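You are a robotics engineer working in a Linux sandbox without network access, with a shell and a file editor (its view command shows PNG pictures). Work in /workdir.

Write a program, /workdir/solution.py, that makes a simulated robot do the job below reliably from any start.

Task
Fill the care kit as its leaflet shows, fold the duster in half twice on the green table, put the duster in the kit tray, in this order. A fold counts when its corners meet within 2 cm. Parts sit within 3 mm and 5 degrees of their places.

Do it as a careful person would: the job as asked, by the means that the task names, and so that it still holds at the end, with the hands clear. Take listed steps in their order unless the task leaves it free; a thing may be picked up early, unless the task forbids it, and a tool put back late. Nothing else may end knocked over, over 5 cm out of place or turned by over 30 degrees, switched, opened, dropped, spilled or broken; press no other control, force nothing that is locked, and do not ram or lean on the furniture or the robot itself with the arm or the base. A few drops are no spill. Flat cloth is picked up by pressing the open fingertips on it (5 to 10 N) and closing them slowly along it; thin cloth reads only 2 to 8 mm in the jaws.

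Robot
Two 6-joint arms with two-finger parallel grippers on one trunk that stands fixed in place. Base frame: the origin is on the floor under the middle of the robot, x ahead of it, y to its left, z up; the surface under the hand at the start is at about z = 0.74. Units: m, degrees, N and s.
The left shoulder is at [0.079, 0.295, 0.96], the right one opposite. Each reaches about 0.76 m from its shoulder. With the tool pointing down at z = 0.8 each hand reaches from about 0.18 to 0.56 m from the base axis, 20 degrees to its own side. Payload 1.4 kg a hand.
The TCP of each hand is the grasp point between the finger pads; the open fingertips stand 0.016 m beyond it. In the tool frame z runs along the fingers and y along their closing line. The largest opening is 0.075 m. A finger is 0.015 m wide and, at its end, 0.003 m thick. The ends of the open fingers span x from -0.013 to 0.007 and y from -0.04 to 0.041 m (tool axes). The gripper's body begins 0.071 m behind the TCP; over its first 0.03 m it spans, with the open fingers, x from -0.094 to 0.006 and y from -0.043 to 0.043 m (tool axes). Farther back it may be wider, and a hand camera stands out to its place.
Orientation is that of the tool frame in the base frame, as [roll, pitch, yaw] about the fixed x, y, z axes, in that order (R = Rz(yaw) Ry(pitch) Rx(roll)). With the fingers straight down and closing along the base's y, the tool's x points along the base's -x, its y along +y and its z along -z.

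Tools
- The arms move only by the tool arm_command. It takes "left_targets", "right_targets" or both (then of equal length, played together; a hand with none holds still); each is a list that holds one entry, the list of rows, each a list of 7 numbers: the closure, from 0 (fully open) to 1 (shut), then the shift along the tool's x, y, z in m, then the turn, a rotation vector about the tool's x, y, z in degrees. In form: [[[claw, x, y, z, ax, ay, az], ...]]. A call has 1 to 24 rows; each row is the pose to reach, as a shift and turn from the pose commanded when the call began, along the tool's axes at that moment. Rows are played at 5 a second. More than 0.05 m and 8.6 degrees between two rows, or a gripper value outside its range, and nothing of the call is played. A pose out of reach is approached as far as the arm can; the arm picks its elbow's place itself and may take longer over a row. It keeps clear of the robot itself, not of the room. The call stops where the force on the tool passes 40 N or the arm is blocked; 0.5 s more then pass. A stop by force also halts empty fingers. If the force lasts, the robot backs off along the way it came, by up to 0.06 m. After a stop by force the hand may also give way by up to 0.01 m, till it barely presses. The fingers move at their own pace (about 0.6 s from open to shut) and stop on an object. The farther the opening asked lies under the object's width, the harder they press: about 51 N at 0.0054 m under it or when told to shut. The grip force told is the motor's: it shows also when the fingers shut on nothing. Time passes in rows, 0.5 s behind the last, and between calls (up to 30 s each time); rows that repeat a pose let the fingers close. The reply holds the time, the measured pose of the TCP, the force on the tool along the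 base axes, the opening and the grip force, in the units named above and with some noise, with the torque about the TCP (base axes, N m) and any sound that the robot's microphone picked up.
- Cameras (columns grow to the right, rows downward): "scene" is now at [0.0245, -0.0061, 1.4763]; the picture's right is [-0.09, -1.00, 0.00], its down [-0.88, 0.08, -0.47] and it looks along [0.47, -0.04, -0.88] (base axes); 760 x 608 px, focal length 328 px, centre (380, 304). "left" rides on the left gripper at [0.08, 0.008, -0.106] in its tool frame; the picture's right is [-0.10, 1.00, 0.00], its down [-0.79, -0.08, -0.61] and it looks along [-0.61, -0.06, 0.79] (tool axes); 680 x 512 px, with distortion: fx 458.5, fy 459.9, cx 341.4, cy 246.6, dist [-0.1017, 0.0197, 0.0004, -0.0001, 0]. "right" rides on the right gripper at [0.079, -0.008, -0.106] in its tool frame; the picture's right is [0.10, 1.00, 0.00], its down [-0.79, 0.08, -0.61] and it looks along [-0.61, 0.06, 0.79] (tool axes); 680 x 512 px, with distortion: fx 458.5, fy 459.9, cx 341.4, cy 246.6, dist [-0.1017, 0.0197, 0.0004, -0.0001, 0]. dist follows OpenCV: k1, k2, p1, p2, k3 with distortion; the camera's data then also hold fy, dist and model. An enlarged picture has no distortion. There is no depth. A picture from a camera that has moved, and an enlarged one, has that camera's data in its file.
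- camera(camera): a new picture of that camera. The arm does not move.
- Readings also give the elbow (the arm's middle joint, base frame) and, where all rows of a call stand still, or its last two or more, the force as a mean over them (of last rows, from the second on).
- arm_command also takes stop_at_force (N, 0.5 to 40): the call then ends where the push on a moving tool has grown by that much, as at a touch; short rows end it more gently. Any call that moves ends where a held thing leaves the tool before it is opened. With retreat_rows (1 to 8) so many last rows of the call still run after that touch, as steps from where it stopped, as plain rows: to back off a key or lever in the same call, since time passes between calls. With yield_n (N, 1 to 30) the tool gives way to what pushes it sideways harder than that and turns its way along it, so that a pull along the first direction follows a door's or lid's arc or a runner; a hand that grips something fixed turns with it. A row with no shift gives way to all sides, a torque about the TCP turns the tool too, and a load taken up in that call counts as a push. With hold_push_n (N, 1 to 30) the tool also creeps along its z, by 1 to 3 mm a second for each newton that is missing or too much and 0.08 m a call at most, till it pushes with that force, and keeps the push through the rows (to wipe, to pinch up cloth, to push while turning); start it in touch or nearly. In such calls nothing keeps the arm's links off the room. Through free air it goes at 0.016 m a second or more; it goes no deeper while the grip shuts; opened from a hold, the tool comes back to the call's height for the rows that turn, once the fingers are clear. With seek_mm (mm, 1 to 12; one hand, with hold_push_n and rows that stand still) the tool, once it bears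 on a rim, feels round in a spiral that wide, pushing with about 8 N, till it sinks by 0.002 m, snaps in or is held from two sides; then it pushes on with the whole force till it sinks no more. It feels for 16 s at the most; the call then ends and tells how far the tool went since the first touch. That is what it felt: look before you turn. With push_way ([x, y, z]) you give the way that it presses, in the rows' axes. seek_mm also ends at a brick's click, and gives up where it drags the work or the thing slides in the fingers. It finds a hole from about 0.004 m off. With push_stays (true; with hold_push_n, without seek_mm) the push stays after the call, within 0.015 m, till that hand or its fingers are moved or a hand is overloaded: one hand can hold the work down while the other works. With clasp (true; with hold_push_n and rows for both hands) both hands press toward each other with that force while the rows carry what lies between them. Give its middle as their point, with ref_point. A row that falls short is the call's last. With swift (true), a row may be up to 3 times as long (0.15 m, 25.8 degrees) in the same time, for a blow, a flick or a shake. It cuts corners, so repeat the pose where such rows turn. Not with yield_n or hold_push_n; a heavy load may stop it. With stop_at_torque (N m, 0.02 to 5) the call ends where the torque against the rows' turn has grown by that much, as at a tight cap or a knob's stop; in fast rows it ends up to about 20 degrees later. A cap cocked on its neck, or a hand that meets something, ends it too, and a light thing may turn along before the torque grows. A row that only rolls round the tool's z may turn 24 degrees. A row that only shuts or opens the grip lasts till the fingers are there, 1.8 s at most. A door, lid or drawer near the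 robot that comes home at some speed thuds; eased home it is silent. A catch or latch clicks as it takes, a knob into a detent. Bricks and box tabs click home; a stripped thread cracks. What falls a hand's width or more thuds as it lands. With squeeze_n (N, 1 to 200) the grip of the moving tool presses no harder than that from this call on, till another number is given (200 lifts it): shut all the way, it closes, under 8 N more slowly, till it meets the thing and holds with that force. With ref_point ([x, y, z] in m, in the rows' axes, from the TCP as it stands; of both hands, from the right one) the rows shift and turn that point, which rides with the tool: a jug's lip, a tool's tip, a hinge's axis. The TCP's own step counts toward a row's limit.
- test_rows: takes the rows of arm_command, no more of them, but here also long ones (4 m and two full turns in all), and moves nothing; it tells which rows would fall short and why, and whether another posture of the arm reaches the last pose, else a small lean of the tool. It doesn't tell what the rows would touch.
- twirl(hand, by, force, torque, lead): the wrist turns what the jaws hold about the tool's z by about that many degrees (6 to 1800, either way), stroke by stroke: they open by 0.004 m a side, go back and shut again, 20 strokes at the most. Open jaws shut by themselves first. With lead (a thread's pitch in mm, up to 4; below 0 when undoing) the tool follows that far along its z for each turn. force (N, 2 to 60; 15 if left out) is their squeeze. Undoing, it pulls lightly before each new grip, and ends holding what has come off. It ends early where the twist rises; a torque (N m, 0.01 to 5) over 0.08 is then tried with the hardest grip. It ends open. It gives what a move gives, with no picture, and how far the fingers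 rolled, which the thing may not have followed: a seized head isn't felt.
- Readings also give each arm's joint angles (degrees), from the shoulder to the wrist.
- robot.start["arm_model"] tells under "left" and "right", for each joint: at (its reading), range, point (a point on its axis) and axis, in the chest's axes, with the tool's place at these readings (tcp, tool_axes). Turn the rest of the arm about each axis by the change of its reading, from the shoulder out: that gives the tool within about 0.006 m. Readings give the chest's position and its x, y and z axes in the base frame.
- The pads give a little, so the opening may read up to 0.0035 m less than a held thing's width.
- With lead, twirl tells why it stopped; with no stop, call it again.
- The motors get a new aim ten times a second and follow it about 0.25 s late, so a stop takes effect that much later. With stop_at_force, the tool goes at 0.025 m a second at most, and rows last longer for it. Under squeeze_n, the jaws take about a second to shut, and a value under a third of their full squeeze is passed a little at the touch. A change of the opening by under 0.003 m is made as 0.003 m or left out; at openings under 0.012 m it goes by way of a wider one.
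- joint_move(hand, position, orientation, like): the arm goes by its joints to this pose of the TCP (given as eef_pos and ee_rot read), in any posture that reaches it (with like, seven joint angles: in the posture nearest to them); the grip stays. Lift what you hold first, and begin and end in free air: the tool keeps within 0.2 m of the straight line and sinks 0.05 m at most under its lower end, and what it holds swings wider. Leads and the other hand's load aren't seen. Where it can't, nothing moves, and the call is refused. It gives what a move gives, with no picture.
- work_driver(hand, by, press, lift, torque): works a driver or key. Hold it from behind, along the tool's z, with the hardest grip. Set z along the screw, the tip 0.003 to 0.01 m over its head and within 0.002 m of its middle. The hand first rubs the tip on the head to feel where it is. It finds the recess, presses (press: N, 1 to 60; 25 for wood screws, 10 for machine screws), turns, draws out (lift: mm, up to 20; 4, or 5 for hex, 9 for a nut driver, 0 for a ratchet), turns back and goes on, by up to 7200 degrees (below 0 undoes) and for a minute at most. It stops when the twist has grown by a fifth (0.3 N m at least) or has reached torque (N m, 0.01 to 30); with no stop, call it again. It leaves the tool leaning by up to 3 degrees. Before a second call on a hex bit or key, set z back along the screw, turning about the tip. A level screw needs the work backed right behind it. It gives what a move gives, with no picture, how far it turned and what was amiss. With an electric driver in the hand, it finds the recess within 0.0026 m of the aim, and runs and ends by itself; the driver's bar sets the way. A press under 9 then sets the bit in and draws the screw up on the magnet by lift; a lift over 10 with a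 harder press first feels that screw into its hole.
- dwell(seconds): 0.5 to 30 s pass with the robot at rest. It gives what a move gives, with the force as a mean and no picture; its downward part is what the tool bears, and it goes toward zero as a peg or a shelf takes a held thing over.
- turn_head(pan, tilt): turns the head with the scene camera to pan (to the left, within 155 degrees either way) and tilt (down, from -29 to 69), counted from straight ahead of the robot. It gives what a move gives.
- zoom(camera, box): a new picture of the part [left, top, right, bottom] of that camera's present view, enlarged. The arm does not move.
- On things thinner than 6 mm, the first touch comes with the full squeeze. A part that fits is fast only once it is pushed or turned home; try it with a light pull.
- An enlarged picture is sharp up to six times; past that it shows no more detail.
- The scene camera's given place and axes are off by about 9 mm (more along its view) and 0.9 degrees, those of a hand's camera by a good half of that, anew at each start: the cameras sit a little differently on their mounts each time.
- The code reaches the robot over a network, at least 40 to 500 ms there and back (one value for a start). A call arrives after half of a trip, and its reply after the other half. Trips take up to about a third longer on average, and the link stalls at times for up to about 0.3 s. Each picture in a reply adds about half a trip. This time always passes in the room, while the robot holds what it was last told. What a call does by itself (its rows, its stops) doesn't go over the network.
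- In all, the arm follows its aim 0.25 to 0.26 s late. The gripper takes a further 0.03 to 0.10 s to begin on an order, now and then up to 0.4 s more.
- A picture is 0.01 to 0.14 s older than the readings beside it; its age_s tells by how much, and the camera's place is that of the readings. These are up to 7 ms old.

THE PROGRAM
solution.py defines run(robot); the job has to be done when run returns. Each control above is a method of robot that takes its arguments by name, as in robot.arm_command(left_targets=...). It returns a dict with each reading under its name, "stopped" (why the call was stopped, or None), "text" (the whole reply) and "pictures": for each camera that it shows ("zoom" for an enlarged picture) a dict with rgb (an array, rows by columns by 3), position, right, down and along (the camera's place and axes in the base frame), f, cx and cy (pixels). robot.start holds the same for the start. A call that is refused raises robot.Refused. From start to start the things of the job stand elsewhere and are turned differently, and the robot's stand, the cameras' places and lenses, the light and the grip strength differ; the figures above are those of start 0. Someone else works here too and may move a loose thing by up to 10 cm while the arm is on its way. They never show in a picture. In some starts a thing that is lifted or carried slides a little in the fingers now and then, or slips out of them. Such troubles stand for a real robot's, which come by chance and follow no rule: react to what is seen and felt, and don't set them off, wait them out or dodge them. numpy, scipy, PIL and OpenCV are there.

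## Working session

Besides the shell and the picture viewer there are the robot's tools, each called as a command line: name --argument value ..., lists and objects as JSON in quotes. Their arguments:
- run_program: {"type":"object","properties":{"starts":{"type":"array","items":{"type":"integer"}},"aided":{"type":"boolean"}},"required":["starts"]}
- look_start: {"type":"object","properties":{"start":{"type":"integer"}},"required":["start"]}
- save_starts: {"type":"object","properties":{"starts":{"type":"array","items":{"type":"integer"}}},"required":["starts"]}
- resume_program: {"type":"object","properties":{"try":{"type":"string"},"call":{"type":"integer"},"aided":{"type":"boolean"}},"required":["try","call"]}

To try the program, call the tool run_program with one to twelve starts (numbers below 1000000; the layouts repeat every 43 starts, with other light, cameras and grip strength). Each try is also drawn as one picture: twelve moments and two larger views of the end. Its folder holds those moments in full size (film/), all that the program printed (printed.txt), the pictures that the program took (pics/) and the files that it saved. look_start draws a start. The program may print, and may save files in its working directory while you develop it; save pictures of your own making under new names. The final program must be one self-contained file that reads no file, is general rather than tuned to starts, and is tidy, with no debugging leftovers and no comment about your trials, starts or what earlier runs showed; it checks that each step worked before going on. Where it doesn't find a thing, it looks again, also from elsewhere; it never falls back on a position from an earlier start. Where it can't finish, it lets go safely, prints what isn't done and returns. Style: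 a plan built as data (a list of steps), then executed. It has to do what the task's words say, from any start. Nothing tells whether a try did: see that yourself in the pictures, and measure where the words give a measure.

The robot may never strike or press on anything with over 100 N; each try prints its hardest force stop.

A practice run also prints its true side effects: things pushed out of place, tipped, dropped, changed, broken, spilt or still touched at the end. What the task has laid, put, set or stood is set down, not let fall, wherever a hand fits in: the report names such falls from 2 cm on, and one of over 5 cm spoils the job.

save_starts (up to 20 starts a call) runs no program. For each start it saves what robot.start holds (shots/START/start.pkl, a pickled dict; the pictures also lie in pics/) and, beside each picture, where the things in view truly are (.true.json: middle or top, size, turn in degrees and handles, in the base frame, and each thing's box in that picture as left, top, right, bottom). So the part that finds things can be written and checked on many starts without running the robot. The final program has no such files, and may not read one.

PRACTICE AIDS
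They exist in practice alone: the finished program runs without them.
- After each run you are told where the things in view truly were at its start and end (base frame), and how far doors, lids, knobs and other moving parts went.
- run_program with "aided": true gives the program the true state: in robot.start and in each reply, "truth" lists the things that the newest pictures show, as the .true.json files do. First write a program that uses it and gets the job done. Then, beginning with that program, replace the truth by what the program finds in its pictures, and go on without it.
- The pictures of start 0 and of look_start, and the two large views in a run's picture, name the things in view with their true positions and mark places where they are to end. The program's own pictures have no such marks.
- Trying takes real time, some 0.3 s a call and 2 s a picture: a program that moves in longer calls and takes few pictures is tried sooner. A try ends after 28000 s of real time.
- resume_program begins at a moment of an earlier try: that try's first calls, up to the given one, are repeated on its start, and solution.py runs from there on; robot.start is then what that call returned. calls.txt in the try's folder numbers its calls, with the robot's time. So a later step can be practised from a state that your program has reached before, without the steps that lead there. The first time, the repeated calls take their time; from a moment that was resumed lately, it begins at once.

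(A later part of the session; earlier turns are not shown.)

```bash
cd /workdir && ls && wc -l src/*.py dev/y*.py dev/devx.py
```

```text
__pycache__
dev
lg.sh
mk.sh
pics
q.sh
runs
shots
solution.py
src
start0
summ.py
v.sh
w.sh
    9 src/a_head.py
  116 src/b_geom.py
  121 src/c_view.py
  152 src/d_things.py
  268 src/e_arm.py
   87 src/g_cell.py
    4 dev/y1.py
  124 dev/ya.py
   69 dev/yb.py
   52 dev/devx.py
 1002 total
```

```bash
cd /workdir && cat src/a_head.py src/b_geom.py src/e_arm.py
```

```text
"""Fill the care kit as its leaflet shows, fold the duster twice and lay it in the kit tray."""
import re
from collections import namedtuple

import cv2
import numpy as np
from scipy import ndimage
from scipy.spatial.transform import Rotation

# ---------------------------------------------------------------- geometry

UP = np.array([0.0, 0.0, 1.0])
TABLE_Z = 0.74


def unit(v):
    v = np.asarray(v, float)
    return v / np.maximum(np.linalg.norm(v, axis=-1, keepdims=True), 1e-12)


def norm(v):
    return np.linalg.norm(v, axis=-1)


def at_height(p, z):
    return np.array([p[0], p[1], z])


def flat(v):
    return at_height(v, 0.0)


def bearing(v):
    return np.degrees(np.arctan2(v[1], v[0]))


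def turned(rotvec):
    return cv2.Rodrigues(np.asarray(rotvec, float))[0]


def about_z(degrees):
    return turned(UP * np.radians(degrees))


def rotvec_of(matrix):
    return Rotation.from_matrix(matrix).as_rotvec()


def segment(a, b, n):
    """Points along a straight edge, with their tangents."""
    a, b = np.asarray(a, float), np.asarray(b, float)
    return a + (b - a) * (np.arange(n)[:, None] + 0.5) / n, np.tile(unit(b - a), (n, 1))


def arc(centre, radius, n, start=0.0, end=2 * np.pi, axes=np.eye(3)):
    """Points along a circular edge, with their tangents."""
    a = (start + (np.arange(n) + 0.5) / n * (end - start))[:, None]
    return (centre + radius * (np.cos(a) * axes[0] + np.sin(a) * axes[1]),
            np.cos(a) * axes[1] - np.sin(a) * axes[0])


def joined(edges):
    return np.vstack([e[0] for e in edges]), np.vstack([e[1] for e in edges])


def slopes(function, x, steps):
    """How a function changes along each of the steps, as columns."""
    value = function(x)
    return np.stack([(function(x + step * 1e-3) - value) / 1e-3 for step in steps], 1)


def solve(residuals, x, mean, spread, scale, rounds=4):
    """Robust Gauss-Newton fit of x under a Gaussian prior, given as deviations or as a covariance.

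    Returns x and its covariance.
    """
    root = np.diag(spread) if np.ndim(spread) == 1 else np.linalg.cholesky(spread)
    x, firmness = np.array(x, float), np.eye(len(x))
    for _ in range(rounds):
        r = residuals(x)
        if not len(r):
            break
        jacobian = slopes(residuals, x, root.T)
        weighted = jacobian.T / (scale ** 2 + r ** 2)
        firmness = weighted @ jacobian + np.eye(len(x))
        x -= root @ np.linalg.solve(firmness, weighted @ r + np.linalg.solve(root, x - mean))
    return x, root @ np.linalg.solve(firmness, root.T)


class Pose(namedtuple("Pose", "at axes")):
    """A place and an attitude; the columns of `axes` are the frame's x, y and z."""

    def shifted(self, by):
        return Pose(self.at + by, self.axes)

    def raised_to(self, z):
        return Pose(at_height(self.at, max(z, self.at[2])), self.axes)

    def outward(self, points):
        return self.at + np.asarray(points) @ self.axes.T

    def inward(self, points):
        return (np.asarray(points) - self.at) @ self.axes

    def turned_about(self, point, turn):
        return Pose(point + turn @ (self.at - point), turn @ self.axes)

    def toward(self, other, share):
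        return Pose(self.at + (other.at - self.at) * share,
                    self.axes @ turned(rotvec_of(self.axes.T @ other.axes) * share))

    def gap(self, other):
        """The shift and the rotation vector that lead to the other pose, in this one's axes."""
        return np.r_[self.inward(other.at), rotvec_of(self.axes.T @ other.axes)]


def attitude(heading, lean):
    """The tool pointing down, its tip leaning toward the heading, its closing line level."""
    return about_z(heading) @ turned([0.0, np.radians(180 - lean), 0.0])


def placing(tool_point, at, axes):
    """The pose that brings a point of the tool to a place."""
    return Pose(at - axes @ tool_point, axes)


# ---------------------------------------------------------------- the arms

WIDEST = 0.075
WRIST = np.array([-0.044, 0.0, -0.1663])
UPPER_ARM, FOREARM, WRIST_LINK, SHOULDER_OUT = 0.264, 0.2522, 0.074, 0.02
FINGERTIP = np.array([0.003, 0.0, 0.016])
TIP_CORNERS = np.array([[0.005, -0.0392, 0.016], [0.005, 0.0392, 0.016]])
# A finger's sections from its tip back: z, thickness, and x of its two edges.
FINGER = np.array([[0.016, 0.0035, -0.003, 0.006], [0.011, 0.0045, -0.008, 0.006],
                   [-0.010, 0.0085, -0.022, 0.006], [-0.054, 0.025, -0.052, 0.006], [-0.071, 0.027, -0.066, 0.006]])

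# What the readings leave out, and how large each part of it may be.
JOINTS, SAG, BASE_SHIFT, BASE_TURN, LINKS, MOUNT = (slice(a, b) for a, b in
                                                    ((0, 6), (6, 9), (9, 12), (12, 15), (15, 18), (18, 24)))
BIAS_SPREAD = np.r_[0.012, 0.025, 0.025, 0.045, 0.035, 0.035, 0.035, 0.06, 0.1,
                    0.014, 0.01, 0.005, 0.007, 0.014, 0.007, [0.002] * 3, [0.004] * 3, [0.007] * 3]
PLAY = np.diag(np.r_[[0.0006] * 3, [0.002] * 3] ** 2)


def finger_points(opening, side):
    """Points all over one finger, in the tool frame."""
    z = np.r_[np.arange(0.016, -0.02, -0.004), np.arange(-0.02, -0.072, -0.0085)]
    thick, back, front = (np.interp(-z, -FINGER[:, 0], column) for column in FINGER.T[1:])
    return np.vstack([np.c_[back + (front - back) * a, side * (opening / 2 + thick * b), z]
                      for a in np.linspace(0, 1, 6) for b in (0, 1)])


def box_points(low, high, pitch=0.012):
    return np.stack(np.meshgrid(*(np.linspace(a, b, 2 + int((b - a) / pitch)) for a, b in zip(low, high))), -1).reshape(-1, 3)


class Arm:
    """One arm. Its readings are some degrees off, so it learns their bias from what its camera sees."""

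    def __init__(self, name, start):
        self.name, self.side = name, 1 if name == "left" else -1
        self.base = np.array([0.06, 0.3 * self.side, 0.96])
        self.bias, self.doubt = np.zeros(len(BIAS_SPREAD)), np.diag(BIAS_SPREAD ** 2)
        self.opening = WIDEST
        self.update(start)

    def update(self, reply):
        angles = reply[self.name + "_ee_rot"]
        self.reading = Pose(np.array(reply[self.name + "_eef_pos"], float),
                            Rotation.from_euler("xyz", angles, degrees=True).as_matrix())
        self.width = reply[self.name + "_gripper_width"]
        self.force = np.array(reply[self.name + "_ft_force"], float)

    def skeleton(self, reading):
        """Shoulder, elbow, the two wrist joints, and the axis that the arm bends about."""
        wrist = reading.outward(WRIST)
        ahead = unit(flat(wrist - self.base))
        across = np.cross(UP, ahead)
        pitch = wrist - WRIST_LINK * unit(reading.axes[:, 2] - across * (reading.axes[:, 2] @ across))
        shoulder = self.base + SHOULDER_OUT * ahead
        span, line = norm(pitch - shoulder), unit(pitch - shoulder)
        along = (span ** 2 + UPPER_ARM ** 2 - FOREARM ** 2) / (2 * span)
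        elbow = shoulder + line * along + np.cross(line, across) * np.sqrt(max(UPPER_ARM ** 2 - along ** 2, 0.0))
        return shoulder, elbow, pitch, wrist, across

    def true(self, reading, bias=None):
        """Where the tool is when it reads so."""
        bias = self.bias if bias is None else bias
        *chain, across = self.skeleton(reading)
        links = unit(np.diff(chain, axis=0))
        axes = UP, across, across, across, np.cross(across, links[2]), reading.axes[:, 2]
        weight = reading.outward([-0.03, 0.0, -0.11])
        turns = bias[JOINTS].copy()
        turns[1:4] += bias[SAG] * ((weight - chain[:3]) @ np.cross(across, UP))
        pose = reading.shifted(bias[LINKS] @ links)
        for point, axis, turn in reversed(list(zip([self.base, *chain, chain[3]], axes, turns))):
            pose = pose.turned_about(point, turned(axis * turn))
        return pose.turned_about(self.base, turned(bias[BASE_TURN])).shifted(bias[BASE_SHIFT])

    def aim(self, pose):
        """What the tool has to read to be at a pose."""
        reading = pose
        for _ in range(3):
            got = self.true(reading)
            reading = Pose(reading.at + pose.at - got.at, pose.axes @ got.axes.T @ reading.axes)
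        return reading

    @property
    def pose(self):
        return self.true(self.reading)

    def leeway(self, pose):
        """How far a pose is inside the arm's limits, a degree of a joint counting as 2 mm. Below 0 it is outside."""
        reading = self.aim(pose)
        shoulder, elbow, pitch, wrist, across = self.skeleton(reading)
        link, forearm, span = unit(wrist - pitch), unit(pitch - elbow), norm(pitch - shoulder)
        bend = np.degrees(np.arctan2(np.cross(forearm, link) @ across, forearm @ link))
        roll = np.degrees(np.arccos(np.clip(reading.axes[:, 0] @ np.cross(across, link), -1, 1)))
        return min(UPPER_ARM + FOREARM - span, span - 0.13, norm(flat(wrist - self.base)) - 0.09,
                   0.002 * (88 - abs(bend - 13.8)), 0.002 * (118 - roll))

    def reaches(self, pose, spare=0.01):
        return self.leeway(pose) > spare

    def drawn_in(self, pose):
        """The pose, moved toward the arm's base as far as its reach requires."""
        inward = unit(flat(self.base - pose.at))
        nearer = (pose.shifted(inward * way) for way in np.arange(0, 0.2, 0.004))
        return next((p for p in nearer if self.reaches(p)), pose)

    def heading_to(self, point):
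        return bearing(point - self.base)

    def camera(self, view, bias):
        """Where the camera was that took a picture at the present reading."""
        tool = self.true(self.reading, bias)
        axes = tool.axes @ turned(bias[MOUNT][3:]) @ self.reading.axes.T @ view.axes
        return Pose(tool.outward(self.reading.inward(view.eye) + bias[MOUNT][:3]), axes)

    def free_of_hand(self, view):
        """1 where the picture shows the room, 0 where it may show the hand itself."""
        free, pose = np.ones(view.size[::-1], np.float32), self.pose
        shapes = [finger_points(self.width, side) for side in (-1, 1)]
        for shape in shapes + [box_points((-0.09, -0.068, -0.085), (0.008, 0.068, -0.062))]:
            hull = cv2.convexHull(np.round(view.project(pose.outward(shape))).astype(np.int32))
            cv2.fillConvexPoly(free, hull, 0.0)
            cv2.polylines(free, [hull], True, 0.0, int(6 * view.pixels_per_mm(pose.at)))
        return free

    def learn_tips(self, view, pixels):
        """Takes in where the corners of the open fingertips appear in a picture."""
        def residuals(bias):
            corners = self.true(self.reading, bias).outward(TIP_CORNERS)
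            return (view.placed(*self.camera(view, bias)).project(corners) - pixels).ravel()

        for scale in (40.0, 8.0):
            bias = solve(residuals, self.bias, self.bias, self.doubt, scale, 8)[0]
        self.bias, self.doubt = solve(residuals, bias, self.bias, self.doubt, 1.5)

    def learn(self, view, fit):
        """Takes in a picture of known things and returns it in its true place, or None if they don't match.

        `fit` gets the picture where it should be and the covariance of that; it returns a nudge and its covariance.
        """
        expected = self.camera(view, self.bias)
        slope = slopes(lambda bias: expected.gap(self.camera(view, bias)), self.bias, np.eye(len(self.bias)) * 0.01) / 0.01
        prior = slope @ self.doubt @ slope.T + PLAY
        view = view.placed(*expected)
        found = fit(view, prior)
        if found is None or found[0] @ np.linalg.solve(prior, found[0]) > 60:
            return None
        gain = self.doubt @ slope.T @ np.linalg.inv(prior)
        self.bias = self.bias + gain @ found[0]
        self.doubt = self.doubt - gain @ (prior - found[1]) @ gain.T
        return view.nudged(found[0])


# ---------------------------------------------------------------- moving and looking

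ROWS_A_CALL = 24
TRAVEL_Z = 0.88


def row_count(start, end, step, degrees):
    gap = start.gap(end)
    return int(max(norm(gap[:3]) / step, np.degrees(norm(gap[3:])) / degrees)) + 1


class Trouble(Exception):
    """Something that the job needs has not worked."""


class Body:
    """The robot's controls, in true poses."""

    def __init__(self, robot):
        self.robot = robot
        self.left, self.right = self.arms = Arm("left", robot.start), Arm("right", robot.start)
        self.stopped = None

    def call(self, control, **arguments):
        reply = getattr(self.robot, control)(**arguments)
        for arm in self.arms:
            arm.update(reply)
        self.stopped = reply["stopped"]
        return reply["text"]

    def picture(self, camera, box=None):
        if box is None:
            return self.robot.camera(camera=camera)["pictures"][camera]
        return self.robot.zoom(camera=camera, box=[int(v) for v in box])["pictures"]["zoom"]

    def play(self, rows, limp=False, **options):
        """Plays, for each arm, rows of (reading, opening). Returns whether they ran to their end.

        A limp load may seem to leave the jaws while it shifts in them; then the rows go on.
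        """
        while any(rows.values()):
            limits = (0.1, 18) if options.get("swift") else (0.045, 8)
            lead_in = max(row_count(arm.reading, steps[0][0], *limits) for arm, steps in rows.items())
            targets = {}
            for arm, steps in rows.items():
                steps[:1] = [(arm.reading.toward(steps[0][0], (i + 1) / lead_in), steps[0][1]) for i in range(lead_in)]
                gaps = [(arm.reading.gap(reading), opening) for reading, opening in steps[:ROWS_A_CALL]]
                targets[arm.name + "_targets"] = [[[float(1 - opening / WIDEST), *gap[:3].tolist(), *np.degrees(gap[3:]).tolist()]
                                                   for gap, opening in gaps]]
            last = re.search(r"stopped in row (\d+)", self.call("arm_command", **targets, **options))
            played = max(int(last[1]), 1) if last else ROWS_A_CALL
            for arm, steps in rows.items():
                arm.opening = steps[:played][-1][1]
                del steps[:played]
            if self.stopped and not (limp and "left the tool" in self.stopped):
                return False
        return True

    def rows_through(self, paths, step, degrees=6.5, before=None):
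        """Rows that take each arm through its poses in straight lines, the arms in step with each other."""
        rows = before or {arm: [] for arm in paths}
        for poses in zip(*paths.values()):
            legs = {arm: (rows[arm][-1][0] if rows[arm] else arm.reading, arm.aim(pose)) for arm, pose in zip(paths, poses)}
            count = max(row_count(a, b, step, degrees) for a, b in legs.values())
            for arm, (a, b) in legs.items():
                rows[arm] += [(a.toward(b, (i + 1) / count), arm.opening) for i in range(count)]
        return rows

    def move(self, paths, step=0.03, **options):
        return self.play(self.rows_through(paths, step), **options)

    def settle(self, poses, within=0.001, tries=3):
        """Corrects what the soft joints have left of a move."""
        for _ in range(tries):
            gaps = {arm: arm.pose.gap(pose) for arm, pose in poses.items()}
            off = {arm: [poses[arm]] for arm, gap in gaps.items() if norm(gap[:3]) + 0.06 * norm(gap[3:]) > within}
            if not off or not self.move(off, step=0.01):
                return

    def grip(self, arms, opening, rows=1, **options):
        steps = {arm: [(arm.reading, w) for w in np.linspace(arm.opening, opening, rows + 1)[1:]] for arm in arms}
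        return self.play(steps, **options)

    def travel(self, arm, pose, height=TRAVEL_Z):
        """Goes up, over everything on the table, and down to a pose. The wrist never rolls round by its back."""
        start, end = arm.pose.raised_to(height), pose.raised_to(height)
        ring = min(0.25, *(norm(flat(p.at - arm.base)) for p in (start, end)))
        swings = [arm.heading_to(p.at) for p in (start, end)]
        rolls = [(bearing(np.cross(p.axes[:, 1], UP)) - swing + 180) % 360 - 180 for p, swing in zip((start, end), swings)]
        upright = [Pose(p.at, about_z(-swing - roll) @ p.axes) for p, swing, roll in zip((start, end), swings, rolls)]
        path = []
        for share in np.linspace(0, 1, 5):
            at, axes = upright[0].toward(upright[1], share)
            at = at + unit(flat(at - arm.base)) * max(0.0, ring - norm(flat(at - arm.base)))
            path.append(arm.drawn_in(Pose(at, about_z(arm.heading_to(at) + np.interp(share, (0, 1), rolls)) @ axes)))
        rows = self.rows_through({arm: path[:1] * 2}, 0.04)
        rows = self.rows_through({arm: path[1:] + path[-1:]}, 0.08, 15, rows)
        if not self.play(self.rows_through({arm: [pose]}, 0.03, before=rows), swift=True):
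            raise Trouble(f"the {arm.name} arm was stopped on its way: {self.stopped}")

    def park(self, arm):
        """Takes an arm aside, out of the head's view of the table."""
        pose = Pose(arm.base + (0.07, 0.26 * arm.side, 0.02), attitude(75 * arm.side, 0))
        if norm(arm.pose.at - pose.at) > 0.05:
            self.travel(arm, pose)


def leaning(arm, tool_point, at, turn=0.0, least=0, most=56):
    """The least leaning pose within reach that brings a point of the tool to a place, or None."""
    for lean in range(least, most + 1, 2):
        pose = placing(tool_point, at, attitude(arm.heading_to(at) + turn, lean))
        if arm.reaches(pose):
            return pose
    return None
```

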